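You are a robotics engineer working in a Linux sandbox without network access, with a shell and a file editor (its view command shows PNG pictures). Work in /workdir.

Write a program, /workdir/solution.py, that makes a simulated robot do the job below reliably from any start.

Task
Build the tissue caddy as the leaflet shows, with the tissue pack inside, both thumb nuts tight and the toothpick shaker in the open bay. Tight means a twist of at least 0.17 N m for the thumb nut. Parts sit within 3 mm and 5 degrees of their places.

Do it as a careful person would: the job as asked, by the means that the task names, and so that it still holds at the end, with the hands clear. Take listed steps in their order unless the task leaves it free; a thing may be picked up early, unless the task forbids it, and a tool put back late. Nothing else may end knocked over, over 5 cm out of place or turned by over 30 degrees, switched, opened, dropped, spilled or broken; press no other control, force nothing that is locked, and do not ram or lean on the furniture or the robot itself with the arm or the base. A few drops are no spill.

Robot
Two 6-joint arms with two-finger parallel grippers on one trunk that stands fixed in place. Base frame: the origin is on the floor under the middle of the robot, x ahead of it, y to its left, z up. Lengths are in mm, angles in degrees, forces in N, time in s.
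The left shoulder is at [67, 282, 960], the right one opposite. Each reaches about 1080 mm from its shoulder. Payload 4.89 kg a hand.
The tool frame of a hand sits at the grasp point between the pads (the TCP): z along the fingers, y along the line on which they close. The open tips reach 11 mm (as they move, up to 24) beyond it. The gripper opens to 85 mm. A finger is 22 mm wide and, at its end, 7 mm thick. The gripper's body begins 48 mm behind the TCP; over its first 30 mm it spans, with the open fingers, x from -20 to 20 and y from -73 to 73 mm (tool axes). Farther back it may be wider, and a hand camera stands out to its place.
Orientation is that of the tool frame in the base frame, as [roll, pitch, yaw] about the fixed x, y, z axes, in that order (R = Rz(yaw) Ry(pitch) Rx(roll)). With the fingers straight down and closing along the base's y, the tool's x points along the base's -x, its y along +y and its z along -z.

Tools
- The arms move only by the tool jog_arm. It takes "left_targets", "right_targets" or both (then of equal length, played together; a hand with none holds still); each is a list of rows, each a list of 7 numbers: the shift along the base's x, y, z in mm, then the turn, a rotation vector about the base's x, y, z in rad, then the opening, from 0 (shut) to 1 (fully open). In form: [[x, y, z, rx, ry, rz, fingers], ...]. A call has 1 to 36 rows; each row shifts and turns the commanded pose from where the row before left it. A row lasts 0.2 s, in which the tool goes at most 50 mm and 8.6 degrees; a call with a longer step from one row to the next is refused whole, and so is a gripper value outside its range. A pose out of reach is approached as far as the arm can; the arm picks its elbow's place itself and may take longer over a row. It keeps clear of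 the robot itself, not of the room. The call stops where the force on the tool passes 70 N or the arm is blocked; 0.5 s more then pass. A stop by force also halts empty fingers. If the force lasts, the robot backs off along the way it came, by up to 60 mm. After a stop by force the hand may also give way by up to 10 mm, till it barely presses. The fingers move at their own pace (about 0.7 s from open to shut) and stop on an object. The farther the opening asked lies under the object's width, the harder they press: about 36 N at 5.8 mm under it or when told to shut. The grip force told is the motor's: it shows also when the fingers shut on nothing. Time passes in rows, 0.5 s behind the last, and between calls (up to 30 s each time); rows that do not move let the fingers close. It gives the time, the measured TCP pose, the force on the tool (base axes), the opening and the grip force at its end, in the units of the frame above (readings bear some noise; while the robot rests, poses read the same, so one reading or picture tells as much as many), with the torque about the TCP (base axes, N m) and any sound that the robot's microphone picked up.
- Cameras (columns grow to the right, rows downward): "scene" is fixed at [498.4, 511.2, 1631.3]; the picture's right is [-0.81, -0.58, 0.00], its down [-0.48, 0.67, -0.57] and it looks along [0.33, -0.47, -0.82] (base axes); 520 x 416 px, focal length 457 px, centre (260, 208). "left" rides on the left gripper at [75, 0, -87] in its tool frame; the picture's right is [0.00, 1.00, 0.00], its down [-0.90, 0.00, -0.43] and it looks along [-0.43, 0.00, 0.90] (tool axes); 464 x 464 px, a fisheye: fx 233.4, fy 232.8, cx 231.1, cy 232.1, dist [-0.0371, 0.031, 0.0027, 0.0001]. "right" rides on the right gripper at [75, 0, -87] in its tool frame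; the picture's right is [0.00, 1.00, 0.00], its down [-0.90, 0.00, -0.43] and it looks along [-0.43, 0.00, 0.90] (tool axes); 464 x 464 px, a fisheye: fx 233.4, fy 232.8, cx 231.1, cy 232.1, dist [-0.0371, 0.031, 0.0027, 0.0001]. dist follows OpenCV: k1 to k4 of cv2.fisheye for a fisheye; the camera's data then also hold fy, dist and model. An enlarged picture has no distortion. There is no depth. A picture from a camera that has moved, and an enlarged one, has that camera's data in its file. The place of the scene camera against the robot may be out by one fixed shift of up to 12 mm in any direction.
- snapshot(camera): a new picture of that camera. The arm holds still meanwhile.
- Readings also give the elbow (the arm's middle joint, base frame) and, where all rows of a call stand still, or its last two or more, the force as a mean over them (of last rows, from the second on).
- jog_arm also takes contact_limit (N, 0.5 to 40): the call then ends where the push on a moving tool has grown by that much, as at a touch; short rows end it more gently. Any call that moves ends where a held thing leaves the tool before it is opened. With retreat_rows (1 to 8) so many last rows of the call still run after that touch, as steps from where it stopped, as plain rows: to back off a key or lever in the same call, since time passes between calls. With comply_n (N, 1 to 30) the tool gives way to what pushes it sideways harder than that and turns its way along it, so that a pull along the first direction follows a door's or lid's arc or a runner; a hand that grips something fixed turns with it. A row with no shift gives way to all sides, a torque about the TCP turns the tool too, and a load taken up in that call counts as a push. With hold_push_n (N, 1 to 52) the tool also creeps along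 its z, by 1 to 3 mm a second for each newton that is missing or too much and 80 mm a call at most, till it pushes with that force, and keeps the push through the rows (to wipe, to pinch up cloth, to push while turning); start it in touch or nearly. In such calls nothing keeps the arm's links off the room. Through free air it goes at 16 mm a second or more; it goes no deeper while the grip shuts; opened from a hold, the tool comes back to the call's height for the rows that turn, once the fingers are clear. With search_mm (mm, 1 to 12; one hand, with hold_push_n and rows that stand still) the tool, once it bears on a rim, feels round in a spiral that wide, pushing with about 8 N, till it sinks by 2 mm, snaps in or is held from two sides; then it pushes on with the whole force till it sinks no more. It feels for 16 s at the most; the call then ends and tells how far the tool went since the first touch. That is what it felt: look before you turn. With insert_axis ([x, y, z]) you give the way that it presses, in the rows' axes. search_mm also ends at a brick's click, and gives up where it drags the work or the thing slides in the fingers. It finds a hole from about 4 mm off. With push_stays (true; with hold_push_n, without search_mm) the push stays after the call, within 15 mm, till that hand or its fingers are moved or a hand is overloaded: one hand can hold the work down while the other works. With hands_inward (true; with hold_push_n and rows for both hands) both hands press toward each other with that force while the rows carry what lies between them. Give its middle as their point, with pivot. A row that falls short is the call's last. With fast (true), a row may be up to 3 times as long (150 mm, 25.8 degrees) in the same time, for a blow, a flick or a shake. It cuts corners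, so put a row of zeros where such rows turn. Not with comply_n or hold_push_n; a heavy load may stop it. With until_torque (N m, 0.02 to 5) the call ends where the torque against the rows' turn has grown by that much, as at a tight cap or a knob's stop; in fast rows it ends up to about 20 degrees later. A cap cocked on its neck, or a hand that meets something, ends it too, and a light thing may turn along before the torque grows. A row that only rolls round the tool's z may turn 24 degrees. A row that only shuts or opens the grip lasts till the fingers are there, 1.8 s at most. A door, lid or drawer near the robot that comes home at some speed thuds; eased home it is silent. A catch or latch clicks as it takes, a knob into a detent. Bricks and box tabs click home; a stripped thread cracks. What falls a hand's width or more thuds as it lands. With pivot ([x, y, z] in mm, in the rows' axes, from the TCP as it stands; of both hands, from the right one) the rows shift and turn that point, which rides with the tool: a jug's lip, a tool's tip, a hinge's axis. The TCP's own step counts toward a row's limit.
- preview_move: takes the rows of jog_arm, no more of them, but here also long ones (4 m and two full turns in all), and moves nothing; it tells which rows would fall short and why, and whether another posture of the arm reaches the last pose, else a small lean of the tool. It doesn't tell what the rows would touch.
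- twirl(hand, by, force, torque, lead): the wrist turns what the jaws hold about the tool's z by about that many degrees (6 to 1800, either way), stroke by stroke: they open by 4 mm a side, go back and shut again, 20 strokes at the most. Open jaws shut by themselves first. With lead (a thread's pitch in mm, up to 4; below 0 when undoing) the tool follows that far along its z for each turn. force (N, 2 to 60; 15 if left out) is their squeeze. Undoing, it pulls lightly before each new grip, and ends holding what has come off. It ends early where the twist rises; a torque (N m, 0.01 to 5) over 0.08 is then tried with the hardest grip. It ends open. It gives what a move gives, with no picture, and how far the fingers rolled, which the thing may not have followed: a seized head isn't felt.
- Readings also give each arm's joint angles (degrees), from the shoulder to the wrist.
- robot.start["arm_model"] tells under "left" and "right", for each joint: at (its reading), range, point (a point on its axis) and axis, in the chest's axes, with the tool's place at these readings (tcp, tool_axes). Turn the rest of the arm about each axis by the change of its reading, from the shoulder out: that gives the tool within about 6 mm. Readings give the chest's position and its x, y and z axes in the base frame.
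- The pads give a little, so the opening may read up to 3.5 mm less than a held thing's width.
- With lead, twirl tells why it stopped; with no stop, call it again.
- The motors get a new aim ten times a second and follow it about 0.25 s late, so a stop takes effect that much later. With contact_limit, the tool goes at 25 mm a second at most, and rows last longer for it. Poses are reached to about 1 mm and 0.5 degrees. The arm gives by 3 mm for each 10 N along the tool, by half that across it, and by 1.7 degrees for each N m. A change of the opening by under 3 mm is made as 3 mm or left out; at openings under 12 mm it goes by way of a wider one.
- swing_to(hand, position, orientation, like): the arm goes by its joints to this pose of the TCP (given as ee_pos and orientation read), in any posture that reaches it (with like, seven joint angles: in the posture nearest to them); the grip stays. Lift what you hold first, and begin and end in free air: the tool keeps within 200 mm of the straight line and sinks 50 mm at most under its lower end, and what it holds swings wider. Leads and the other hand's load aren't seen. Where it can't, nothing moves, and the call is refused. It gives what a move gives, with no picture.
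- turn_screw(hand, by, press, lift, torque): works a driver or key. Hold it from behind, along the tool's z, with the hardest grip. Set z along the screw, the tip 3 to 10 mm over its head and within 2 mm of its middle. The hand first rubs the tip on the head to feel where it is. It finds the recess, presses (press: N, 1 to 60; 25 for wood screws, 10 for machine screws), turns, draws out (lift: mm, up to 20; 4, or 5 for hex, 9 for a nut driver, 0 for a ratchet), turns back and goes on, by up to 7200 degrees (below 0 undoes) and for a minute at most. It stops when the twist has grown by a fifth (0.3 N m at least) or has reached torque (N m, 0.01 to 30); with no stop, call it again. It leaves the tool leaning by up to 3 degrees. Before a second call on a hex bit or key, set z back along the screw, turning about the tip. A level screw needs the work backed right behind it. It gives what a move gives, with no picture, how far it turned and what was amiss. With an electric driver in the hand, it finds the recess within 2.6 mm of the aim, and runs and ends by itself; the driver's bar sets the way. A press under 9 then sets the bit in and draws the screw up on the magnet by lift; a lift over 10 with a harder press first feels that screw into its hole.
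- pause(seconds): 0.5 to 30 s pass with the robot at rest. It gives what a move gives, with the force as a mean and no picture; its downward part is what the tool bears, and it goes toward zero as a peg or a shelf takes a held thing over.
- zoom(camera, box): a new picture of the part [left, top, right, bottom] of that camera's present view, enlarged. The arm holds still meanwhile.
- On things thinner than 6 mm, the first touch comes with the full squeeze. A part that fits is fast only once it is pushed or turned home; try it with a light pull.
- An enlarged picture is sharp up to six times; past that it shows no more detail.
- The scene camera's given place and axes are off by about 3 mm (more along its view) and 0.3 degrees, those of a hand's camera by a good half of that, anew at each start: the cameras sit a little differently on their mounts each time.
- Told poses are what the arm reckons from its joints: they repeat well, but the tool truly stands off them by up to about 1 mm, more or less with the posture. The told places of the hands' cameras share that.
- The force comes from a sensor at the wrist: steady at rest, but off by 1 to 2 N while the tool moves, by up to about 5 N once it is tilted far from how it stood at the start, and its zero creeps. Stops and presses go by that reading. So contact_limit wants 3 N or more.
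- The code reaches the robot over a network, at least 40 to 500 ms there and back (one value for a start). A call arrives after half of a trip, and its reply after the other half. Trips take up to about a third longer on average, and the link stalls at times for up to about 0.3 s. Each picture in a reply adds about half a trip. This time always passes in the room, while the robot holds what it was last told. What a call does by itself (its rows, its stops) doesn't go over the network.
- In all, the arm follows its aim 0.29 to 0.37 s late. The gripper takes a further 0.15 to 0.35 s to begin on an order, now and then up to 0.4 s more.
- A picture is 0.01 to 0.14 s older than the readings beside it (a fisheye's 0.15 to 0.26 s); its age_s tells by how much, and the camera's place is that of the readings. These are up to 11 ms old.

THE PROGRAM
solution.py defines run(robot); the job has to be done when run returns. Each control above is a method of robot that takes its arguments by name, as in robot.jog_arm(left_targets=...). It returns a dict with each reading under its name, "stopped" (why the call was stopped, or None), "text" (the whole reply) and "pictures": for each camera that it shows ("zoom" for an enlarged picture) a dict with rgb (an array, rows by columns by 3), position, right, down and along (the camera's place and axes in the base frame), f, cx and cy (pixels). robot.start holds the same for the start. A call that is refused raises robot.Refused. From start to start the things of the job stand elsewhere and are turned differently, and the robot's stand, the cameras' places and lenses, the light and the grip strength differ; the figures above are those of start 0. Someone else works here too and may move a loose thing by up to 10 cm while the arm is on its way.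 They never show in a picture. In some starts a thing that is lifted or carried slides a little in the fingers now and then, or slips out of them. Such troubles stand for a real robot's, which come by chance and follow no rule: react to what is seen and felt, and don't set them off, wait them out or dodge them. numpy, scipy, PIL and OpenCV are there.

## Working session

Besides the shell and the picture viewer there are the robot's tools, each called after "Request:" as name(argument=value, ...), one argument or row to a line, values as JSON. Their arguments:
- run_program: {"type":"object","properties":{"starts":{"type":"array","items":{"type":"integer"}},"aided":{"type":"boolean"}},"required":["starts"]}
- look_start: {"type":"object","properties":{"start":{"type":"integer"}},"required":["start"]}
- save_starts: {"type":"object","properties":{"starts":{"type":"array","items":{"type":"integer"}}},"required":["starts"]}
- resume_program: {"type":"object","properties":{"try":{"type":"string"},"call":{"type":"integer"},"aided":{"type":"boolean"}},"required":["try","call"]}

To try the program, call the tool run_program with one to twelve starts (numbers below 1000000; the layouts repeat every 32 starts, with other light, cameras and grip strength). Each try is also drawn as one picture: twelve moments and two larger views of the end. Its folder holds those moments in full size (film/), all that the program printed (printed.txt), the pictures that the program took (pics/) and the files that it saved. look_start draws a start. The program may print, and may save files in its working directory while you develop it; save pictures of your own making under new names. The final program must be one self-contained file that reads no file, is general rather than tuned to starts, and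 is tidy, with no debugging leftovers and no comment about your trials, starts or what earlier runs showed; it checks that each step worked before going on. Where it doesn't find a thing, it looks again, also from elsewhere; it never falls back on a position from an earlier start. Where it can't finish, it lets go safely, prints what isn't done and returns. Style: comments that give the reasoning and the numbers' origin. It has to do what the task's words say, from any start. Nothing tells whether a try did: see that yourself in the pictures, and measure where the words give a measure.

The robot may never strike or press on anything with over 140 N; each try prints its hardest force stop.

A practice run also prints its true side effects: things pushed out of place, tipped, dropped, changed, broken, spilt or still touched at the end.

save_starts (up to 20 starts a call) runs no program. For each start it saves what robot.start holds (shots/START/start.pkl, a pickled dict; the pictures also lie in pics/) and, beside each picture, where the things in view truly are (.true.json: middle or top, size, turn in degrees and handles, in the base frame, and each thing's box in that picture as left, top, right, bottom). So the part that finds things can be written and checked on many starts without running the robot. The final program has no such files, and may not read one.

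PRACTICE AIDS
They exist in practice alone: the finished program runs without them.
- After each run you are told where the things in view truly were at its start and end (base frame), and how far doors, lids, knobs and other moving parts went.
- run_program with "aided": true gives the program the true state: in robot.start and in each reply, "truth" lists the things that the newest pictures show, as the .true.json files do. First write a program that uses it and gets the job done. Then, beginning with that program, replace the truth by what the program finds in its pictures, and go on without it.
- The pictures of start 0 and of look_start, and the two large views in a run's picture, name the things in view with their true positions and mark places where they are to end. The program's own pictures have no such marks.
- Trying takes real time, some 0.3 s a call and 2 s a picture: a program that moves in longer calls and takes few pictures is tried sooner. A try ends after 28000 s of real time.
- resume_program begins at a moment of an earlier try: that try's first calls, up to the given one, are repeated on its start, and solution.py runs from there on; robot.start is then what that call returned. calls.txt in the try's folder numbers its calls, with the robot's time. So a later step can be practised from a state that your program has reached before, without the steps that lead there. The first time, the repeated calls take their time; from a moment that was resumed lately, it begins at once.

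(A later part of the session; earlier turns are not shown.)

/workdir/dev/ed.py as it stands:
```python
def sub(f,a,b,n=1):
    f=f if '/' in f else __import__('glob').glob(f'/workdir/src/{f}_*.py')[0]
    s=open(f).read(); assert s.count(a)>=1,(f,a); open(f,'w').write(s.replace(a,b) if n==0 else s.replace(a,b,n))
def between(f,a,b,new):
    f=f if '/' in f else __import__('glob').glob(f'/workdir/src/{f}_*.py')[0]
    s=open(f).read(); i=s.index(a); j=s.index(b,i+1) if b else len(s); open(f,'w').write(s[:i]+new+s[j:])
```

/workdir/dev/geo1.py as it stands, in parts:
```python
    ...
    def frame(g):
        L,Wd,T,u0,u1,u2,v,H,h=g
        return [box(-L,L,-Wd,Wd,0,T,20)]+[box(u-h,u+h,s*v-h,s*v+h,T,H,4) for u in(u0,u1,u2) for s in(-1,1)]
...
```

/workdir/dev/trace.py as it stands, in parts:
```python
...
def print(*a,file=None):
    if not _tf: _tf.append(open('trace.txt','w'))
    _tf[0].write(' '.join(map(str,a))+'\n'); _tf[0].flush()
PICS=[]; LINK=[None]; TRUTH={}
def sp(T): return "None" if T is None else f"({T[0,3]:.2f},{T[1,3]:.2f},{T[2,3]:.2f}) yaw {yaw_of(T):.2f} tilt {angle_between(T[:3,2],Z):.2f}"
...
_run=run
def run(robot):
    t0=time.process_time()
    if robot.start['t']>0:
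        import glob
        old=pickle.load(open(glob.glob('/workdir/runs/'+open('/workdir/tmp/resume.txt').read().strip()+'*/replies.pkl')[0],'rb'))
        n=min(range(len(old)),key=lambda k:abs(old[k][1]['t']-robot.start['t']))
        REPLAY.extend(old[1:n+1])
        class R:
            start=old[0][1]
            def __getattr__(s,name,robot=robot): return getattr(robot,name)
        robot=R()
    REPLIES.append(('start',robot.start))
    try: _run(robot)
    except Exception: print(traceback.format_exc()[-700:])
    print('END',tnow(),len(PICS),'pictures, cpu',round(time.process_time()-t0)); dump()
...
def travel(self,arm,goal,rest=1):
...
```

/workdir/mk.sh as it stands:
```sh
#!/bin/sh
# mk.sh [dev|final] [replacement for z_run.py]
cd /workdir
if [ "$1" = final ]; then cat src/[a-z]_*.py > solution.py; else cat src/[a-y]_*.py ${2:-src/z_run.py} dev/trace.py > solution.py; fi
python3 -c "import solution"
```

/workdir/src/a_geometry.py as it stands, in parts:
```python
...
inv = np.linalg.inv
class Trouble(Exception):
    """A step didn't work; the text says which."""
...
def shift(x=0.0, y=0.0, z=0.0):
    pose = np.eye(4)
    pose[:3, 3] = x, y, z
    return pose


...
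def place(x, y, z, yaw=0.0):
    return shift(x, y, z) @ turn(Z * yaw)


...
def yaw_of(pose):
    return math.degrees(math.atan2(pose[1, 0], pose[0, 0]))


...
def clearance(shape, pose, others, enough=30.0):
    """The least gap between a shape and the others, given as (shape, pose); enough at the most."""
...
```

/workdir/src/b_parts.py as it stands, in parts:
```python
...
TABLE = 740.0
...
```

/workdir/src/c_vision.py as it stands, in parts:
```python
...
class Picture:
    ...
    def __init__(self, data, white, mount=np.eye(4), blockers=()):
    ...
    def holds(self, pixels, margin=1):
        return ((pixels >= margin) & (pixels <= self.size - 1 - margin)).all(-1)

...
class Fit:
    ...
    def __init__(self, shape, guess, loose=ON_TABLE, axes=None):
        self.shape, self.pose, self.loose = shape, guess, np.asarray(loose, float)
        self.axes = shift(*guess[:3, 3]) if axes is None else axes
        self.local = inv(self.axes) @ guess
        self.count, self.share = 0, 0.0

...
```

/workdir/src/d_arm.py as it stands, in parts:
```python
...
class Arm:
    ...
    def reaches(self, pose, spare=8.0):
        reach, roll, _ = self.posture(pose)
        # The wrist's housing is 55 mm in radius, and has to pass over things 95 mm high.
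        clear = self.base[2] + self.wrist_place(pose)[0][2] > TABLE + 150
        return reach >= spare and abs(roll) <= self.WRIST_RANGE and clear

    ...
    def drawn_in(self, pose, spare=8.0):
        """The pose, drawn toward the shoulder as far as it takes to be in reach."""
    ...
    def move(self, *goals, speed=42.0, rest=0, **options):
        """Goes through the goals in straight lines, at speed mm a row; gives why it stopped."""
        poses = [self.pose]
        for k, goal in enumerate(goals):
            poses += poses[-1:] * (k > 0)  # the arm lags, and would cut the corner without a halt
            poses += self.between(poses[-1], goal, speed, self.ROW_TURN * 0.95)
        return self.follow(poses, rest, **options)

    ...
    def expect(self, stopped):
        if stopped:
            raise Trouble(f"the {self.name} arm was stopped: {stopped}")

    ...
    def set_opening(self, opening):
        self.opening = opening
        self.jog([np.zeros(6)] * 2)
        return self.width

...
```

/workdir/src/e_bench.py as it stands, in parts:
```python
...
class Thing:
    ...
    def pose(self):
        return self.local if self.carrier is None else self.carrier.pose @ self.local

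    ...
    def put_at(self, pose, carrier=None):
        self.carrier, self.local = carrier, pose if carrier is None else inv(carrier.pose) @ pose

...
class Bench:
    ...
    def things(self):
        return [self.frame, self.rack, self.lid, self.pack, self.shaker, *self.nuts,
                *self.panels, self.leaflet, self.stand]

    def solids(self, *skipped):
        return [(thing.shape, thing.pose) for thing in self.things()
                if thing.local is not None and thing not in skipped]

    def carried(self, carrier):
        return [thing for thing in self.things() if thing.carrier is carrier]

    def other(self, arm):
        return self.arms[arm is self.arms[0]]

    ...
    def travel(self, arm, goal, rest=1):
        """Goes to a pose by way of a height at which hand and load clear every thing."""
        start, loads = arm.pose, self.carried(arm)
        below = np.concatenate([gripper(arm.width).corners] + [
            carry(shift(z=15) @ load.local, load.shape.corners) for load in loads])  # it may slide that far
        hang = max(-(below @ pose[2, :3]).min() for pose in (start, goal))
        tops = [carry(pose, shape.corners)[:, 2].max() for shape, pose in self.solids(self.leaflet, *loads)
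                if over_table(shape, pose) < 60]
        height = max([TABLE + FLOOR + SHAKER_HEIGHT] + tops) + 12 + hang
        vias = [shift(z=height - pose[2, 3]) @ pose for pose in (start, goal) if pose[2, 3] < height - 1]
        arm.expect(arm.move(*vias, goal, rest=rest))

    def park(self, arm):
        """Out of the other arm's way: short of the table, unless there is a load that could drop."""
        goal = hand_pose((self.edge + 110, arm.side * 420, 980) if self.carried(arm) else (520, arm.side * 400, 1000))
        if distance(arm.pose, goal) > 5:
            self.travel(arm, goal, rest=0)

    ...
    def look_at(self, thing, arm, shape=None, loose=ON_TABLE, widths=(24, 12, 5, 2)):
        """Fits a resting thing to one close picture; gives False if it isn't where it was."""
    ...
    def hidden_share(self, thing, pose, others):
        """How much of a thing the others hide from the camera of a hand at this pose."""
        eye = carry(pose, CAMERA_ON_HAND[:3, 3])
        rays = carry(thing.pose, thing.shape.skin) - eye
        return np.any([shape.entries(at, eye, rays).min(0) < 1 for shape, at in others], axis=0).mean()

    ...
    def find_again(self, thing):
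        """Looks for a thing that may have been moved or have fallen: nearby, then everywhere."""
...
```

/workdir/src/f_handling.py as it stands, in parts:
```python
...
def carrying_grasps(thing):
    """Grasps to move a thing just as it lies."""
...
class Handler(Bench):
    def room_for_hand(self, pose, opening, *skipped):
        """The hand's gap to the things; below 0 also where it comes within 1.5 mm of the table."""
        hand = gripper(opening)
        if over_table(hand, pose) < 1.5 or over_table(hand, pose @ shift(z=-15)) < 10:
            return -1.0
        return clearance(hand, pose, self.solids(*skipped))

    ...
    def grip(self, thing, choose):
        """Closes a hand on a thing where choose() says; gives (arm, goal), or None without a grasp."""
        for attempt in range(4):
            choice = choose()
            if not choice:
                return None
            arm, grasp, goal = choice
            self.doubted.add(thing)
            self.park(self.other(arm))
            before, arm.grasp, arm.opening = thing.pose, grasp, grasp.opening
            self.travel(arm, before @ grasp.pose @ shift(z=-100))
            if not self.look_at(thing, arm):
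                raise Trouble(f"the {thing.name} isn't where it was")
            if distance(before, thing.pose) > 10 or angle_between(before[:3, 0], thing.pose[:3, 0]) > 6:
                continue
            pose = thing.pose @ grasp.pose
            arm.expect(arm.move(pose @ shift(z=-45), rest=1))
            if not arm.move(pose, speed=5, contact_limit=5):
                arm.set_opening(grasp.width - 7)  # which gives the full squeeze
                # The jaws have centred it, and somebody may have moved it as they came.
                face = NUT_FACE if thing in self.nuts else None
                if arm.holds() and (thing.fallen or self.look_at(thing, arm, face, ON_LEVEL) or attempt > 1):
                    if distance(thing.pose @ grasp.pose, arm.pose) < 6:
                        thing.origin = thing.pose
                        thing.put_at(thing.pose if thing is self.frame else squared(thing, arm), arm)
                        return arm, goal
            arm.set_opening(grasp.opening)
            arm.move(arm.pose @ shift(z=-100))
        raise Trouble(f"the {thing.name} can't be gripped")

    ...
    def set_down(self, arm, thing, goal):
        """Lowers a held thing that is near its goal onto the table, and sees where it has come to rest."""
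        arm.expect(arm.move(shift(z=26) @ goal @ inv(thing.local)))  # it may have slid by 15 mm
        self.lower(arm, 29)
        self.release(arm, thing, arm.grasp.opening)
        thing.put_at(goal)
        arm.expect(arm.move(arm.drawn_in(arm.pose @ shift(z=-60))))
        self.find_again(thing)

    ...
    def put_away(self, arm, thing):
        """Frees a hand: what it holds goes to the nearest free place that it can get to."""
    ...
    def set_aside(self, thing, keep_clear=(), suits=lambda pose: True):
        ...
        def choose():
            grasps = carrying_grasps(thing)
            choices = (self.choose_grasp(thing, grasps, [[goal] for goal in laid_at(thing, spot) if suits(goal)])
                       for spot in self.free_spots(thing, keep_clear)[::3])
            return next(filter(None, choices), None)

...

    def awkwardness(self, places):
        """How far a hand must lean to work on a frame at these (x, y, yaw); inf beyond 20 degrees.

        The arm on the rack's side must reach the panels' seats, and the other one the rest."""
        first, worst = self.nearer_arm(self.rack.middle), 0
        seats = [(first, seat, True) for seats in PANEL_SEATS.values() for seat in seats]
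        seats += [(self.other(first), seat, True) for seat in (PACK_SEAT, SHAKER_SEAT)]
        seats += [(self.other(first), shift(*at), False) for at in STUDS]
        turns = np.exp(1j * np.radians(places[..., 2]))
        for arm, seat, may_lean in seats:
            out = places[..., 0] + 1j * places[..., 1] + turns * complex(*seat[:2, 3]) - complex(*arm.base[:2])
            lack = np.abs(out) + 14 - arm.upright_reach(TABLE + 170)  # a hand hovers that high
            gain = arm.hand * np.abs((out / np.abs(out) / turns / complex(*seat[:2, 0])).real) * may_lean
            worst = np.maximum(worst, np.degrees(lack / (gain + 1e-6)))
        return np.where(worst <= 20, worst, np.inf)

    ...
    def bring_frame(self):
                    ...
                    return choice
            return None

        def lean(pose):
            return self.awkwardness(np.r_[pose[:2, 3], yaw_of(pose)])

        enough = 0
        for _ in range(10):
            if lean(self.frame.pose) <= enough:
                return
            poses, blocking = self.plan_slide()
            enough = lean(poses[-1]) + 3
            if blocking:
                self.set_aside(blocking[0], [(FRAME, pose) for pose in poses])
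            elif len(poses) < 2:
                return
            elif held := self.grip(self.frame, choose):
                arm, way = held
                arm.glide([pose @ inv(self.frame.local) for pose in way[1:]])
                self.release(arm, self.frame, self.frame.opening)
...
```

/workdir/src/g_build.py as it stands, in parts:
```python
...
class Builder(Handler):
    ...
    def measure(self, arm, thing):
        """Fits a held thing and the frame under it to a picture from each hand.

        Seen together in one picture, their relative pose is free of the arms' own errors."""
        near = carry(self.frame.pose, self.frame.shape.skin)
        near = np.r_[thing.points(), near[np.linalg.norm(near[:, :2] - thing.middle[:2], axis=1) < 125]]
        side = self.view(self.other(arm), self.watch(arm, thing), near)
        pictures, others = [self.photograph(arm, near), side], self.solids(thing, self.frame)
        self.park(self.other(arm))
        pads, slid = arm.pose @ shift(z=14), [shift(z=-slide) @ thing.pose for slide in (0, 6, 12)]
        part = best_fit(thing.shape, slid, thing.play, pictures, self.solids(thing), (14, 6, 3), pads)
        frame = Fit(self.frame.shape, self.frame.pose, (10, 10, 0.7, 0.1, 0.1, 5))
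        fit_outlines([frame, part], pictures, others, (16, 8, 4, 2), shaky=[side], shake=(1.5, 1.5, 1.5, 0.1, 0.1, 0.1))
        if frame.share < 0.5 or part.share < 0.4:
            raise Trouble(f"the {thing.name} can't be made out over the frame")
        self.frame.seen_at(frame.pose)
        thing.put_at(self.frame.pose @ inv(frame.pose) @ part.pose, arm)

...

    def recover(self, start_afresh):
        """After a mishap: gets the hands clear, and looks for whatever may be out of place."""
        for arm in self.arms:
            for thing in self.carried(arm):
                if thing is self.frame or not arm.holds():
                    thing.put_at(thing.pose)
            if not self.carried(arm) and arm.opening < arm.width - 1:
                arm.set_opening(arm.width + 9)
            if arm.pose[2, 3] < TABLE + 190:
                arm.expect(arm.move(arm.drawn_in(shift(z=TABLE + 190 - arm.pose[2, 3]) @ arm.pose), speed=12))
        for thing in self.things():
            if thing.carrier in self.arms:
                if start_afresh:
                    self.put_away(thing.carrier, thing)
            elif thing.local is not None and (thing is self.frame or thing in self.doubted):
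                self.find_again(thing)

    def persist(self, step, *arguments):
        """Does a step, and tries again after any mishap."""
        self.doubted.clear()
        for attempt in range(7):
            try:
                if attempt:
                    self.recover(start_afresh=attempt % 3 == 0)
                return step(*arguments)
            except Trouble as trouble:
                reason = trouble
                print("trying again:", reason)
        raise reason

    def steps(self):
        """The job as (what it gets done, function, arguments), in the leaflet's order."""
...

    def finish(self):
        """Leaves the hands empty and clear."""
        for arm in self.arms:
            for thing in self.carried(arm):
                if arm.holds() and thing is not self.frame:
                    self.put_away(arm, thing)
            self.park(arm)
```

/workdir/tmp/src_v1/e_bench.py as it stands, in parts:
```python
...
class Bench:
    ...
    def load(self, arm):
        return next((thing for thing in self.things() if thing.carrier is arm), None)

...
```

```bash
cd /workdir && cp -r src tmp/src_v4 && cat > tmp/e.py <<'EOF'
import sys; sys.path.insert(0,'dev')
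from ed import *
# A: short moves aside stay low; things that can roll go gently
sub('e','''        arm.expect(arm.move(*vias, goal, rest=rest))
''','''        # A thing that can roll would go a long way if it fell at speed.
        arm.expect(arm.move(*vias, goal, speed=24 if any(load.round for load in loads) else 42, rest=rest))
''')
sub('f','''        self.park(self.other(arm))
        self.travel(arm, shift(z=26) @ goal @ inv(thing.local))
        self.set_down(arm, thing, goal)
''','''        """Takes a held thing to its goal: straight where the way is free, else over the other things."""
        self.park(self.other(arm))
        end = shift(z=26) @ goal @ inv(thing.local)
        if not all(clearance(thing.shape, pose @ thing.local, self.solids(thing)) > 12
                   and self.room_for_hand(pose, arm.width, thing) > 12 for pose in arm.between(arm.pose, end, 15, 8)):
            self.travel(arm, end)
        self.set_down(arm, thing, goal)
''')
sub('f','''arm.expect(arm.move(shift(z=26) @ goal @ inv(thing.local)))  # it may have slid by 15 mm''',
 '''arm.expect(arm.move(shift(z=26) @ goal @ inv(thing.local), speed=20))  # it may have slid by 15 mm''')
# B
sub('f','''            if not self.look_at(thing, arm):
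                raise Trouble(f"the {thing.name} isn't where it was")
''','''            if not self.look_at(thing, arm) and self.hidden_share(thing, arm.pose, self.solids(thing)) < 0.6:
                self.doubted.add(thing.carrier)
                raise Trouble(f"the {thing.name} isn't where it was")
''')
# C
sub('f','''            grasps = carrying_grasps(thing)
''','''            grasps = [grasp for grasp in carrying_grasps(thing)
                      if self.room_for_hand(thing.pose @ grasp.pose, grasp.opening, thing) > 1
                      and any(arm.reaches(thing.pose @ grasp.pose, 12) for arm in self.arms)]
''')
# G
sub('g','''                print("trying again:", reason)
''','')
sub('dev/trace.py','''PICS=[];''','''def _ti(self,t): Exception.__init__(self,t); print('trying again:',t)
Trouble.__init__=_ti
PICS=[];''')
# F
between('g','''    def finish(self):''',None,'''    def clear_hand(self, arm):
        """Leaves a hand empty and out of the way."""
        for thing in self.carried(arm):
            self.put_away(arm, thing)
        self.park(arm)


''')
open('src/z_run.py','w').write('''def run(robot):
    builder = Builder(robot)
    for name, step, *arguments in builder.steps():
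        try:
            builder.persist(step, *arguments)
        except Trouble as trouble:
            print(f"Not done: {name} and all that follows it in the leaflet, because {trouble}.")
            break
    builder.finish()
''')
# H
sub('f','def awkwardness(self, places):','def awkwardness(self, places, spare=14):')
sub('f','lack = np.abs(out) + 14 -','lack = np.abs(out) + spare -')
sub('f','''        def lean(pose):
            return self.awkwardness(np.r_[pose[:2, 3], yaw_of(pose)])
''','''        def lean(pose, spare):
            return self.awkwardness(np.r_[pose[:2, 3], yaw_of(pose)], spare)
''')
sub('f','if lean(self.frame.pose) <= enough:','if lean(self.frame.pose, 9) <= enough:  # a slide ends within 5 mm of its aim')
sub('f','enough = lean(poses[-1]) + 3','enough = lean(poses[-1], 14) + 3')
EOF
python3 tmp/e.py; tail -50 src/g_build.py
```

```text
            for thing in self.carried(arm):
                if thing is self.frame or not arm.holds():
                    thing.put_at(thing.pose)
            if not self.carried(arm) and arm.opening < arm.width - 1:
                arm.set_opening(arm.width + 9)
            if arm.pose[2, 3] < TABLE + 190:
                arm.expect(arm.move(arm.drawn_in(shift(z=TABLE + 190 - arm.pose[2, 3]) @ arm.pose), speed=12))
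        for thing in self.things():
            if thing.carrier in self.arms:
                if start_afresh:
                    self.put_away(thing.carrier, thing)
            elif thing.local is not None and (thing is self.frame or thing in self.doubted):
                self.find_again(thing)

    def persist(self, step, *arguments):
        """Does a step, and tries again after any mishap."""
        self.doubted.clear()
        for attempt in range(7):
            try:
                if attempt:
                    self.recover(start_afresh=attempt % 3 == 0)
                return step(*arguments)
            except Trouble as trouble:
                reason = trouble
        raise reason

    def steps(self):
        """The job as (what it gets done, function, arguments), in the leaflet's order."""
        yield "finding the parts", self.survey
        yield "finding the panels", self.read_rack
        yield "bringing the frame within reach", self.bring_frame
        for arm in self.arms[::-1]:
            yield "measuring the frame", self.calibrate, arm
        for kind in ("cross", "pack", "long", "short"):
            if kind == "pack":
                yield "the tissue pack", self.fit, self.pack, either_way(PACK_SEAT)
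            for panel, seat in zip([p for p in self.panels if p.name.startswith(kind)], PANEL_SEATS.get(kind, ())):
                yield f"the {kind} panels", self.fit, panel, either_way(seat)
        yield "the lid", self.fit, self.lid, either_way(LID_SEAT)
        for nut, stud in zip(self.nuts, STUDS):
            yield "the thumb nuts", self.fit_nut, nut, stud
        yield "the shaker", self.fit, self.shaker, any_way(SHAKER_SEAT)

    def clear_hand(self, arm):
        """Leaves a hand empty and out of the way."""
        for thing in self.carried(arm):
            self.put_away(arm, thing)
        self.park(arm)
```

```bash
cd /workdir && cat > tmp/e.py <<'EOF'
import sys; sys.path.insert(0,'dev')
from ed import *
between('g','''    def recover(self, start_afresh):''','''    def persist(''','''    def get_clear(self, arm):
        """Lets go of all but a thing that is safely held, and raises the hand."""
        for thing in self.carried(arm):
            if thing is self.frame or not arm.holds():
                thing.put_at(thing.pose)
        if not self.carried(arm) and arm.opening < arm.width - 1:
            arm.set_opening(arm.width + 9)
        if arm.pose[2, 3] < TABLE + 190:
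            arm.expect(arm.move(arm.drawn_in(shift(z=TABLE + 190 - arm.pose[2, 3]) @ arm.pose), speed=12))

    def empty_hand(self, arm):
        for thing in self.carried(arm):
            self.put_away(arm, thing)

    def recover(self, start_afresh):
        """After a mishap: gets the hands clear, and looks for whatever may be out of place."""
        for arm in self.arms:
            self.get_clear(arm)
        for thing in self.things():
            if thing.local is not None and thing.carrier not in self.arms and thing in {self.frame, *self.doubted}:
                self.find_again(thing)
        for arm in self.arms * start_afresh:
            self.empty_hand(arm)

''')
between('g','''    def clear_hand(self, arm):''',None,'''    def finish(self):
        """Leaves the hands empty and clear, whether the job is done or not."""
        for arm in self.arms:
            for step in (self.get_clear, self.empty_hand, self.park):
                try:
                    step(arm)
                except Trouble as trouble:
                    print(f"Not done: clearing the {arm.name} hand, because {trouble}.")


''')
EOF
python3 tmp/e.py; ./mk.sh dev && echo ok
```

```text
ok
```

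Request:
run_program(
  starts=[64,65,66,67,68,69,70,71,72,73,74,75],
  aided=true,
)

```text
start 64: the program ran to its end; ended at 1330 s after 447 calls; force stops 0; side effects: none; picture: runs/025_start64/film.png
truly, at the start (base frame, mm): caddy frame middle [848.0, 42.0, 787.0], turned -98.0 degrees; cross panel middle [905.0, 253.0, 779.0], turned 13.0 degrees; cross panel middle [884.0, 346.0, 779.0], turned 13.0 degrees; cross panel middle [870.0, 409.0, 779.0], turned 13.0 degrees; long panel middle [863.0, 440.0, 779.0], turned 13.0 degrees; long panel middle [891.0, 315.0, 779.0], turned 13.0 degrees; short panel middle [898.0, 284.0, 779.0], turned 13.0 degrees; short panel middle [877.0, 378.0, 779.0], turned 13.0 degrees; tissue pack middle [686.0, -110.0, 765.0], turned -141.0 degrees; slotted lid middle [875.0, -266.0, 756.0], turned -62.0 degrees; toothpick shaker middle [1000.0, 28.0, 783.0], turned 18.0 degrees; thumb nut middle [711.0, 244.0, 747.0], turned -73.0 degrees; thumb nut middle [946.0, -32.0, 747.0], turned -94.0 degrees; panel stand middle [884.0, 346.0, 753.0], turned -77.0 degrees
truly, at the end (base frame, mm): caddy frame middle [786.0, 53.0, 787.0], turned -73.0 degrees; cross panel middle [799.0, 10.0, 787.0], turned 17.0 degrees; cross panel middle [757.0, 154.0, 787.0], turned 17.0 degrees; cross panel middle [817.0, -47.0, 787.0], turned 17.0 degrees; long panel middle [740.0, 71.0, 787.0], turned -73.0 degrees; long panel middle [816.0, 93.0, 787.0], turned -73.0 degrees; short panel middle [770.0, -30.0, 787.0], turned -74.0 degrees; short panel middle [846.0, -7.0, 787.0], turned -73.0 degrees; tissue pack middle [776.0, 81.0, 781.0], turned -73.0 degrees; slotted lid middle [778.0, 82.0, 822.0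], turned 107.0 degrees; toothpick shaker middle [809.0, -18.0, 799.0], turned 47.0 degrees; thumb nut middle [718.0, 142.0, 833.0], turned 22.0 degrees; thumb nut middle [838.0, 21.0, 833.0], turned -4.0 degrees; panel stand middle [884.0, 345.0, 753.0], turned -77.0 degrees

start 65: the program ran to its end; ended at 763 s after 370 calls; force stops 0; side effects: none; picture: runs/025_start65/film.png
truly, at the start (base frame, mm): caddy frame middle [879.0, -28.0, 787.0], turned -86.0 degrees; cross panel middle [871.0, 187.0, 779.0], turned -24.0 degrees; cross panel middle [910.0, 275.0, 779.0], turned -24.0 degrees; cross panel middle [936.0, 333.0, 779.0], turned -24.0 degrees; long panel middle [949.0, 362.0, 779.0], turned -24.0 degrees; long panel middle [897.0, 246.0, 779.0], turned -24.0 degrees; short panel middle [884.0, 216.0, 779.0], turned -24.0 degrees; short panel middle [923.0, 304.0, 779.0], turned -24.0 degrees; tissue pack middle [787.0, -246.0, 765.0], turned -93.0 degrees; slotted lid middle [933.0, -326.0, 756.0], turned -58.0 degrees; toothpick shaker middle [751.0, -19.0, 783.0], turned 64.0 degrees; thumb nut middle [689.0, 90.0, 747.0], turned -146.0 degrees; thumb nut middle [985.0, 17.0, 747.0], turned 95.0 degrees; lid rest middle [933.0, -326.0, 746.0], turned -58.0 degrees; panel stand middle [910.0, 275.0, 753.0], turned -114.0 degrees
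truly, at the end (base frame, mm): caddy frame middle [781.0, 12.0, 787.0], turned -101.0 degrees; cross panel middle [871.0, 187.0, 779.0], turned -24.0 degrees; cross panel middle [747.0, 240.0, 771.0], turned -12.0 degrees; cross panel middle [936.0, 333.0, 779.0], turned -24.0 degrees; long panel middle [949.0, 362.0, 779.0], turned -24.0 degrees; long panel middle [897.0, 246.0, 779.0], turned -24.0 degrees; short panel middle [884.0, 216.0, 779.0], turned -24.0 degrees; short panel middle [923.0, 304.0, 779.0], turned -24.0 degrees; tissue pack middle [787.0, -246.0, 765.0], turned -93.0 degrees; slotted lid middle [933.0, -326.0, 756.0], turned -58.0 degrees; toothpick shaker middle [689.0, -182.0, 783.0], turned 65.0 degrees; thumb nut middle [689.0, 90.0, 747.0], turned -146.0 degrees; thumb nut middle [985.0, 17.0, 747.0], turned 95.0 degrees

start 66: the program ran to its end; ended at 962 s after 329 calls; force stops 0; side effects: none; picture: runs/025_start66/film.png
truly, at the start (base frame, mm): caddy frame middle [840.0, -125.0, 787.0], turned 2.0 degrees; cross panel middle [866.0, 124.0, 779.0], turned 5.0 degrees; cross panel middle [857.0, 219.0, 779.0], turned 5.0 degrees; cross panel middle [851.0, 283.0, 779.0], turned 5.0 degrees; long panel middle [848.0, 315.0, 779.0], turned 5.0 degrees; long panel middle [860.0, 187.0, 779.0], turned 5.0 degrees; short panel middle [863.0, 156.0, 779.0], turned 5.0 degrees; short panel middle [854.0, 251.0, 779.0], turned 5.0 degrees; tissue pack middle [717.0, -331.0, 765.0], turned 147.0 degrees; slotted lid middle [850.0, -369.0, 756.0], turned -90.0 degrees; toothpick shaker middle [669.0, 266.0, 783.0], turned 66.0 degrees; thumb nut middle [685.0, -93.0, 747.0], turned 150.0 degrees; thumb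 nut middle [679.0, -149.0, 747.0], turned -26.0 degrees; black tray middle [215.0, 830.0, 755.0], turned 0.0 degrees; lid rest middle [850.0, -369.0, 746.0], turned -90.0 degrees
truly, at the end (base frame, mm): caddy frame middle [742.0, 14.0, 787.0], turned -6.0 degrees; cross panel middle [638.0, 25.0, 787.0], turned -96.0 degrees; cross panel middle [847.0, 3.0, 787.0], turned -96.0 degrees; long panel middle [708.0, -22.0, 787.0], turned -6.0 degrees; long panel middle [717.0, 57.0, 787.0], turned -6.0 degrees; short panel middle [812.0, -34.0, 787.0], turned -6.0 degrees; short panel middle [822.0, 45.0, 787.0], turned -6.0 degrees; tissue pack middle [712.0, 15.0, 781.0], turned 175.0 degrees; slotted lid middle [713.0, 17.0, 822.0], turned -6.0 degrees; toothpick shaker middle [816.0, 5.0, 799.0], turned 52.0 degrees; thumb nut middle [791.0, 49.0, 833.0], turned -114.0 degrees; thumb nut middle [634.0, -14.0, 833.0], turned 52.0 degrees; lid rest middle [850.0, -369.0, 746.0], turned -90.0 degrees

start 67: the program ran to its end; ended at 1319 s after 460 calls; force stops 0; side effects: none; picture: runs/025_start67/film.png
truly, at the start (base frame, mm): caddy frame middle [861.0, -48.0, 787.0], turned -90.0 degrees; cross panel middle [889.0, 132.0, 779.0], turned -16.0 degrees; cross panel middle [914.0, 225.0, 779.0], turned -16.0 degrees; cross panel middle [932.0, 286.0, 779.0], turned -16.0 degrees; long panel middle [940.0, 317.0, 779.0], turned -16.0 degrees; long panel middle [906.0, 194.0, 779.0], turned -16.0 degrees; short panel middle [897.0, 163.0, 779.0], turned -16.0 degrees; short panel middle [923.0, 256.0, 779.0], turned -16.0 degrees; tissue pack middle [734.0, -257.0, 765.0], turned -127.0 degrees; slotted lid middle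 [895.0, -273.0, 756.0], turned -88.0 degrees; toothpick shaker middle [698.0, 126.0, 783.0], turned 93.0 degrees; thumb nut middle [742.0, -52.0, 747.0], turned 128.0 degrees; thumb nut middle [750.0, -156.0, 747.0], turned 8.0 degrees
truly, at the end (base frame, mm): caddy frame middle [776.0, 6.0, 787.0], turned -110.0 degrees; cross panel middle [811.0, 104.0, 787.0], turned -20.0 degrees; cross panel middle [761.0, -37.0, 787.0], turned -19.0 degrees; cross panel middle [741.0, -94.0, 787.0], turned -20.0 degrees; long panel middle [823.0, 20.0, 787.0], turned -110.0 degrees; long panel middle [748.0, 46.0, 787.0], turned -109.0 degrees; short panel middle [713.0, -52.0, 787.0], turned -110.0 degrees; short panel middle [789.0, -78.0, 787.0], turned -110.0 degrees; tissue pack middle [787.0, 35.0, 781.0], turned -109.0 degrees; slotted lid middle [786.0, 34.0, 822.0], turned 70.0 degrees; toothpick shaker middle [750.0, -66.0, 799.0], turned -51.0 degrees; thumb nut middle [799.0, -50.0, 833.0], turned -66.0 degrees; thumb nut middle [774.0, 118.0, 833.0], turned 123.0 degrees

start 68: the program ran to its end; ended at 1324 s after 428 calls; force stops 0; side effects: none; picture: runs/025_start68/film.png
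truly, at the start (base frame, mm): caddy frame middle [910.0, -130.0, 787.0], turned -125.0 degrees; cross panel middle [852.0, 71.0, 779.0], turned -4.0 degrees; cross panel middle [859.0, 167.0, 779.0], turned -4.0 degrees; cross panel middle [864.0, 231.0, 779.0], turned -4.0 degrees; long panel middle [866.0, 263.0, 779.0], turned -4.0 degrees; long panel middle [856.0, 135.0, 779.0], turned -4.0 degrees; short panel middle [854.0, 103.0, 779.0], turned -4.0 degrees; short panel middle [861.0, 199.0, 779.0], turned -4.0 degrees; tissue pack middle [758.0, -360.0, 765.0], turned -21.0 degrees; slotted lid middle [960.0, -388.0, 756.0], turned -61.0 degrees; toothpick shaker middle [706.0, -65.0, 783.0], turned 128.0 degrees; thumb nut middle [704.0, -194.0, 747.0], turned -124.0 degrees; thumb nut middle [1000.0, 29.0, 747.0], turned -177.0 degrees
truly, at the end (base frame, mm): caddy frame middle [729.0, -18.0, 787.0], turned -84.0 degrees; cross panel middle [734.0, -63.0, 787.0], turned 6.0 degrees; cross panel middle [718.0, 86.0, 787.0], turned 6.0 degrees; cross panel middle [740.0, -122.0, 787.0], turned 6.0 degrees; long panel middle [766.0, 16.0, 787.0], turned -84.0 degrees; long panel middle [686.0, 7.0, 787.0], turned -84.0 degrees; short panel middle [697.0, -98.0, 787.0], turned -84.0 degrees; short panel middle [776.0, -88.0, 787.0], turned -84.0 degrees; tissue pack middle [725.0, 10.0, 781.0], turned 96.0 degrees; slotted lid middle [726.0, 11.0, 822.0], turned 96.0 degrees; toothpick shaker middle [738.0, -94.0, 799.0], turned 42.0 degrees; thumb nut middle [774.0, -59.0, 833.0], turned -68.0 degrees; thumb nut middle [679.0, 82.0, 833.0], turned -85.0 degrees

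start 69: the program ran to its end; ended at 1086 s after 386 calls; force stops 0; side effects: none; picture: runs/025_start69/film.png
truly, at the start (base frame, mm): caddy frame middle [811.0, -102.0, 787.0], turned -175.0 degrees; cross panel middle [802.0, 86.0, 779.0], turned 9.0 degrees; cross panel middle [787.0, 181.0, 779.0], turned 9.0 degrees; cross panel middle [777.0, 244.0, 779.0], turned 9.0 degrees; long panel middle [772.0, 276.0, 779.0], turned 9.0 degrees; long panel middle [792.0, 149.0, 779.0], turned 9.0 degrees; short panel middle [797.0, 118.0, 779.0], turned 9.0 degrees; short panel middle [782.0, 212.0, 779.0], turned 9.0 degrees; tissue pack middle [733.0, -321.0, 765.0], turned -42.0 degrees; slotted lid middle [892.0, -280.0, 756.0], turned -89.0 degrees; toothpick shaker middle [953.0, 264.0, 783.0], turned 91.0 degrees; thumb nut middle [794.0, 17.0, 747.0], turned 115.0 degrees; thumb nut middle [650.0, -208.0, 747.0], turned -87.0 degrees; panel stand middle [787.0, 181.0, 753.0], turned -81.0 degrees
truly, at the end (base frame, mm): caddy frame middle [700.0, -44.0, 787.0], turned 112.0 degrees; cross panel middle [684.0, -2.0, 787.0], turned 22.0 degrees; cross panel middle [739.0, -142.0, 787.0], turned 22.0 degrees; cross panel middle [661.0, 53.0, 787.0], turned 22.0 degrees; long panel middle [674.0, -86.0, 787.0], turned -68.0 degrees; long panel middle [748.0, -58.0, 787.0], turned -68.0 degrees; short panel middle [709.0, 39.0, 787.0], turned -68.0 degrees; short panel middle [635.0, 11.0, 787.0], turned -68.0 degrees; tissue pack middle [713.0, -71.0, 781.0], turned -69.0 degrees; slotted lid middle [710.0, -72.0, 822.0], turned -68.0 degrees; toothpick shaker middle [672.0, 24.0, 799.0], turned 60.0 degrees; thumb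 nut middle [646.0, -18.0, 833.0], turned -144.0 degrees; thumb nut middle [776.0, -127.0, 833.0], turned 10.0 degrees; panel stand middle [787.0, 181.0, 753.0], turned -81.0 degrees

start 70: the program ran to its end; ended at 1183 s after 396 calls; force stops 0; side effects: none; picture: runs/025_start70/film.png
truly, at the start (base frame, mm): caddy frame middle [880.0, -64.0, 787.0], turned -91.0 degrees; cross panel middle [907.0, 143.0, 779.0], turned -2.0 degrees; cross panel middle [911.0, 239.0, 779.0], turned -2.0 degrees; cross panel middle [913.0, 303.0, 779.0], turned -2.0 degrees; long panel middle [914.0, 335.0, 779.0], turned -2.0 degrees; long panel middle [910.0, 207.0, 779.0], turned -2.0 degrees; short panel middle [909.0, 175.0, 779.0], turned -2.0 degrees; short panel middle [912.0, 271.0, 779.0], turned -2.0 degrees; tissue pack middle [736.0, -49.0, 765.0], turned 58.0 degrees; slotted lid middle [881.0, -355.0, 756.0], turned -120.0 degrees; toothpick shaker middle [653.0, -205.0, 783.0], turned 18.0 degrees; thumb nut middle [671.0, 125.0, 747.0], turned -155.0 degrees; thumb nut middle [983.0, -195.0, 747.0], turned 70.0 degrees; black tray middle [215.0, 830.0, 755.0], turned 0.0 degrees; lid rest middle [881.0, -355.0, 746.0], turned -120.0 degrees
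truly, at the end (base frame, mm): caddy frame middle [772.0, -16.0, 787.0], turned -114.0 degrees; cross panel middle [729.0, -112.0, 787.0], turned -24.0 degrees; cross panel middle [753.0, -57.0, 787.0], turned -24.0 degrees; cross panel middle [813.0, 80.0, 787.0], turned -24.0 degrees; long panel middle [747.0, 28.0, 787.0], turned 66.0 degrees; long panel middle [820.0, -5.0, 787.0], turned 66.0 degrees; short panel middle [705.0, -68.0, 787.0], turned -114.0 degrees; short panel middle [777.0, -100.0, 787.0], turned -114.0 degrees; tissue pack middle [782.0, 11.0, 781.0], turned 66.0 degrees; slotted lid middle [783.0, 12.0, 822.0], turned -114.0 degrees; toothpick shaker middle [741.0, -84.0, 799.0], turned 116.0 degrees; thumb nut middle [778.0, 96.0, 833.0], turned -29.0 degrees; thumb nut middle [790.0, -73.0, 833.0], turned -177.0 degrees; lid rest middle [881.0, -355.0, 746.0], turned -120.0 degrees

start 71: the program ran to its end; ended at 1129 s after 416 calls; force stops 0; side effects: none; picture: runs/025_start71/film.png
truly, at the start (base frame, mm): caddy frame middle [895.0, -79.0, 787.0], turned 104.0 degrees; cross panel middle [768.0, 145.0, 779.0], turned 0.0 degrees; cross panel middle [767.0, 241.0, 779.0], turned 0.0 degrees; cross panel middle [767.0, 305.0, 779.0], turned 0.0 degrees; long panel middle [767.0, 337.0, 779.0], turned 0.0 degrees; long panel middle [768.0, 209.0, 779.0], turned 0.0 degrees; short panel middle [768.0, 177.0, 779.0], turned 0.0 degrees; short panel middle [767.0, 273.0, 779.0], turned 0.0 degrees; tissue pack middle [762.0, -304.0, 765.0], turned 74.0 degrees; slotted lid middle [913.0, -355.0, 756.0], turned -107.0 degrees; toothpick shaker middle [723.0, -81.0, 783.0], turned 10.0 degrees;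 thumb nut middle [872.0, 132.0, 747.0], turned 151.0 degrees; thumb nut middle [667.0, -47.0, 747.0], turned -78.0 degrees; panel stand middle [767.0, 241.0, 753.0], turned -90.0 degrees; lid rest middle [913.0, -355.0, 746.0], turned -107.0 degrees
truly, at the end (base frame, mm): caddy frame middle [762.0, -32.0, 787.0], turned 80.0 degrees; cross panel middle [779.0, 72.0, 787.0], turned -10.0 degrees; cross panel middle [769.0, 13.0, 787.0], turned -10.0 degrees; cross panel middle [744.0, -135.0, 787.0], turned -10.0 degrees; long panel middle [796.0, -68.0, 787.0], turned -100.0 degrees; long panel middle [717.0, -55.0, 787.0], turned -100.0 degrees; short panel middle [814.0, 35.0, 787.0], turned -100.0 degrees; short panel middle [735.0, 49.0, 787.0], turned -100.0 degrees; tissue pack middle [757.0, -62.0, 781.0], turned 80.0 degrees; slotted lid middle [757.0, -61.0, 822.0], turned -100.0 degrees; toothpick shaker middle [775.0, 42.0, 799.0], turned 52.0 degrees; thumb nut middle [730.0, 19.0, 833.0], turned -106.0 degrees; thumb nut middle [784.0, -142.0, 833.0], turned 33.0 degrees; panel stand middle [767.0, 242.0, 753.0], turned -90.0 degrees

start 72: the program ran to its end; ended at 653 s after 298 calls; force stops 0; side effects: none; picture: runs/025_start72/film.png
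truly, at the start (base frame, mm): caddy frame middle [978.0, -121.0, 787.0], turned -98.0 degrees; cross panel middle [736.0, 73.0, 779.0], turned -10.0 degrees; cross panel middle [751.0, 168.0, 779.0], turned -10.0 degrees; cross panel middle [762.0, 231.0, 779.0], turned -10.0 degrees; long panel middle [767.0, 263.0, 779.0], turned -10.0 degrees; long panel middle [746.0, 137.0, 779.0], turned -10.0 degrees; short panel middle [741.0, 105.0, 779.0], turned -10.0 degrees; short panel middle [757.0, 200.0, 779.0], turned -10.0 degrees; tissue pack middle [816.0, -324.0, 765.0], turned -71.0 degrees; slotted lid middle [951.0, -363.0, 756.0], turned -102.0 degrees; toothpick shaker middle [791.0, -63.0, 783.0], turned 62.0 degrees; thumb nut middle [856.0, 100.0, 747.0], turned -171.0 degrees; thumb nut middle [755.0, -426.0, 747.0], turned -66.0 degrees; panel stand middle [751.0, 168.0, 753.0], turned -100.0 degrees
truly, at the end (base frame, mm): caddy frame middle [716.0, -87.0, 787.0], turned -93.0 degrees; cross panel middle [714.0, -132.0, 787.0], turned -3.0 degrees; cross panel middle [721.0, 18.0, 787.0], turned -3.0 degrees; cross panel middle [899.0, 360.0, 742.0], turned 138.0 degrees; long panel middle [767.0, 262.0, 779.0], turned -10.0 degrees; long panel middle [746.0, 136.0, 779.0], turned -10.0 degrees; short panel middle [741.0, 105.0, 779.0], turned -10.0 degrees; short panel middle [757.0, 199.0, 779.0], turned -10.0 degrees; tissue pack middle [816.0, -324.0, 765.0], turned -71.0 degrees; slotted lid middle [951.0, -363.0, 756.0], turned -102.0 degrees; toothpick shaker middle [712.0, -337.0, 759.0], turned -158.0 degrees; thumb nut middle [856.0, 100.0, 747.0], turned -171.0 degrees; thumb nut middle [755.0, -426.0, 747.0], turned -66.0 degrees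; panel stand middle [751.0, 168.0, 753.0], turned -100.0 degrees

start 73: the program ran to its end; ended at 1052 s after 383 calls; force stops 0; side effects: none; picture: runs/025_start73/film.png
truly, at the start (base frame, mm): caddy frame middle [874.0, -11.0, 787.0], turned 107.0 degrees; cross panel middle [908.0, 174.0, 779.0], turned 30.0 degrees; cross panel middle [860.0, 257.0, 779.0], turned 30.0 degrees; cross panel middle [828.0, 312.0, 779.0], turned 30.0 degrees; long panel middle [812.0, 340.0, 779.0], turned 30.0 degrees; long panel middle [876.0, 229.0, 779.0], turned 30.0 degrees; short panel middle [892.0, 202.0, 779.0], turned 30.0 degrees; short panel middle [844.0, 285.0, 779.0], turned 30.0 degrees; tissue pack middle [780.0, -272.0, 765.0], turned -38.0 degrees; slotted lid middle [929.0, -296.0, 756.0], turned -85.0 degrees; toothpick shaker middle [649.0, 101.0, 783.0], turned -107.0 degrees; thumb nut middle [619.0, 32.0, 747.0], turned 92.0 degrees; thumb nut middle [720.0, 84.0, 747.0], turned -68.0 degrees; panel stand middle [860.0, 257.0, 753.0], turned -60.0 degrees; lid rest middle [929.0, -296.0, 746.0], turned -85.0 degrees
truly, at the end (base frame, mm): caddy frame middle [773.0, -33.0, 787.0], turned 59.0 degrees; cross panel middle [796.0, 6.0, 787.0], turned -31.0 degrees; cross panel middle [719.0, -122.0, 787.0], turned -31.0 degrees; cross panel middle [827.0, 57.0, 787.0], turned -31.0 degrees; long panel middle [723.0, -38.0, 787.0], turned 59.0 degrees; long panel middle [792.0, -79.0, 787.0], turned 59.0 degrees; short panel middle [846.0, 11.0, 787.0], turned 59.0 degrees; short panel middle [778.0, 52.0, 787.0], turned 59.0 degrees; tissue pack middle [757.0, -59.0, 781.0], turned 58.0 degrees; slotted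 lid middle [758.0, -58.0, 822.0], turned 59.0 degrees; toothpick shaker middle [811.0, 31.0, 799.0], turned -76.0 degrees; thumb nut middle [762.0, 27.0, 833.0], turned 169.0 degrees; thumb nut middle [753.0, -143.0, 833.0], turned -48.0 degrees; panel stand middle [860.0, 257.0, 753.0], turned -60.0 degrees

start 74: the program ran to its end; ended at 1016 s after 365 calls; force stops 0; side effects: none; picture: runs/025_start74/film.png
truly, at the start (base frame, mm): caddy frame middle [915.0, -84.0, 787.0], turned 93.0 degrees; cross panel middle [889.0, 128.0, 779.0], turned -13.0 degrees; cross panel middle [911.0, 221.0, 779.0], turned -13.0 degrees; cross panel middle [925.0, 284.0, 779.0], turned -13.0 degrees; long panel middle [932.0, 315.0, 779.0], turned -13.0 degrees; long panel middle [904.0, 190.0, 779.0], turned -13.0 degrees; short panel middle [896.0, 159.0, 779.0], turned -13.0 degrees; short panel middle [918.0, 253.0, 779.0], turned -13.0 degrees; tissue pack middle [660.0, -306.0, 765.0], turned -74.0 degrees; slotted lid middle [920.0, -365.0, 756.0], turned -83.0 degrees; toothpick shaker middle [764.0, -126.0, 783.0], turned -97.0 degrees; thumb nut middle [664.0, 222.0, 747.0], turned 1.0 degrees; thumb nut middle [641.0, -156.0, 747.0], turned -104.0 degrees; black tray middle [215.0, 830.0, 755.0], turned 0.0 degrees; lid rest middle [920.0, -365.0, 746.0], turned -83.0 degrees
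truly, at the end (base frame, mm): caddy frame middle [761.0, 51.0, 787.0], turned 103.0 degrees; cross panel middle [750.0, 95.0, 787.0], turned 13.0 degrees; cross panel middle [784.0, -50.0, 787.0], turned 13.0 degrees; cross panel middle [737.0, 154.0, 787.0], turned 13.0 degrees; long panel middle [806.0, 32.0, 787.0], turned -77.0 degrees; long panel middle [729.0, 13.0, 787.0], turned -77.0 degrees; short panel middle [783.0, 134.0, 787.0], turned -77.0 degrees; short panel middle [705.0, 115.0, 787.0], turned -77.0 degrees; tissue pack middle [767.0, 21.0, 781.0], turned 103.0 degrees; slotted lid middle [768.0, 22.0, 822.0], turned 103.0 degrees; toothpick shaker middle [744.0, 125.0, 799.0], turned -9.0 degrees; thumb nut middle [711.0, 86.0, 833.0], turned 110.0 degrees; thumb nut middle [823.0, -42.0, 833.0], turned 19.0 degrees

start 75: the program ran to its end; ended at 1097 s after 356 calls; force stops 0; side effects: none; picture: runs/025_start75/film.png
truly, at the start (base frame, mm): caddy frame middle [860.0, -37.0, 787.0], turned -104.0 degrees; cross panel middle [824.0, 185.0, 779.0], turned 4.0 degrees; cross panel middle [817.0, 280.0, 779.0], turned 4.0 degrees; cross panel middle [812.0, 344.0, 779.0], turned 4.0 degrees; long panel middle [810.0, 376.0, 779.0], turned 4.0 degrees; long panel middle [819.0, 248.0, 779.0], turned 4.0 degrees; short panel middle [822.0, 216.0, 779.0], turned 4.0 degrees; short panel middle [815.0, 312.0, 779.0], turned 4.0 degrees; tissue pack middle [690.0, -245.0, 765.0], turned -137.0 degrees; slotted lid middle [847.0, -313.0, 756.0], turned -105.0 degrees; toothpick shaker middle [967.0, 142.0, 783.0], turned 45.0 degrees; thumb nut middle [671.0, 30.0, 747.0], turned -31.0 degrees; thumb nut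 middle [1006.0, -211.0, 747.0], turned 177.0 degrees; panel stand middle [817.0, 280.0, 753.0], turned -86.0 degrees
truly, at the end (base frame, mm): caddy frame middle [773.0, -15.0, 787.0], turned -112.0 degrees; cross panel middle [757.0, -56.0, 787.0], turned -22.0 degrees; cross panel middle [813.0, 83.0, 787.0], turned -22.0 degrees; cross panel middle [735.0, -112.0, 787.0], turned -22.0 degrees; long panel middle [747.0, 27.0, 787.0], turned 68.0 degrees; long panel middle [821.0, -2.0, 787.0], turned 68.0 degrees; short panel middle [708.0, -69.0, 787.0], turned -112.0 degrees; short panel middle [782.0, -99.0, 787.0], turned -112.0 degrees; tissue pack middle [787.0, 12.0, 781.0], turned -112.0 degrees; slotted lid middle [784.0, 14.0, 822.0], turned -112.0 degrees; toothpick shaker middle [746.0, -84.0, 799.0], turned 159.0 degrees; thumb nut middle [775.0, 98.0, 833.0], turned 69.0 degrees; thumb nut middle [793.0, -71.0, 833.0], turned -29.0 degrees; panel stand middle [817.0, 281.0, 753.0], turned -86.0 degrees; lid rest middle [847.0, -313.0, 746.0], turned -105.0 degrees
```

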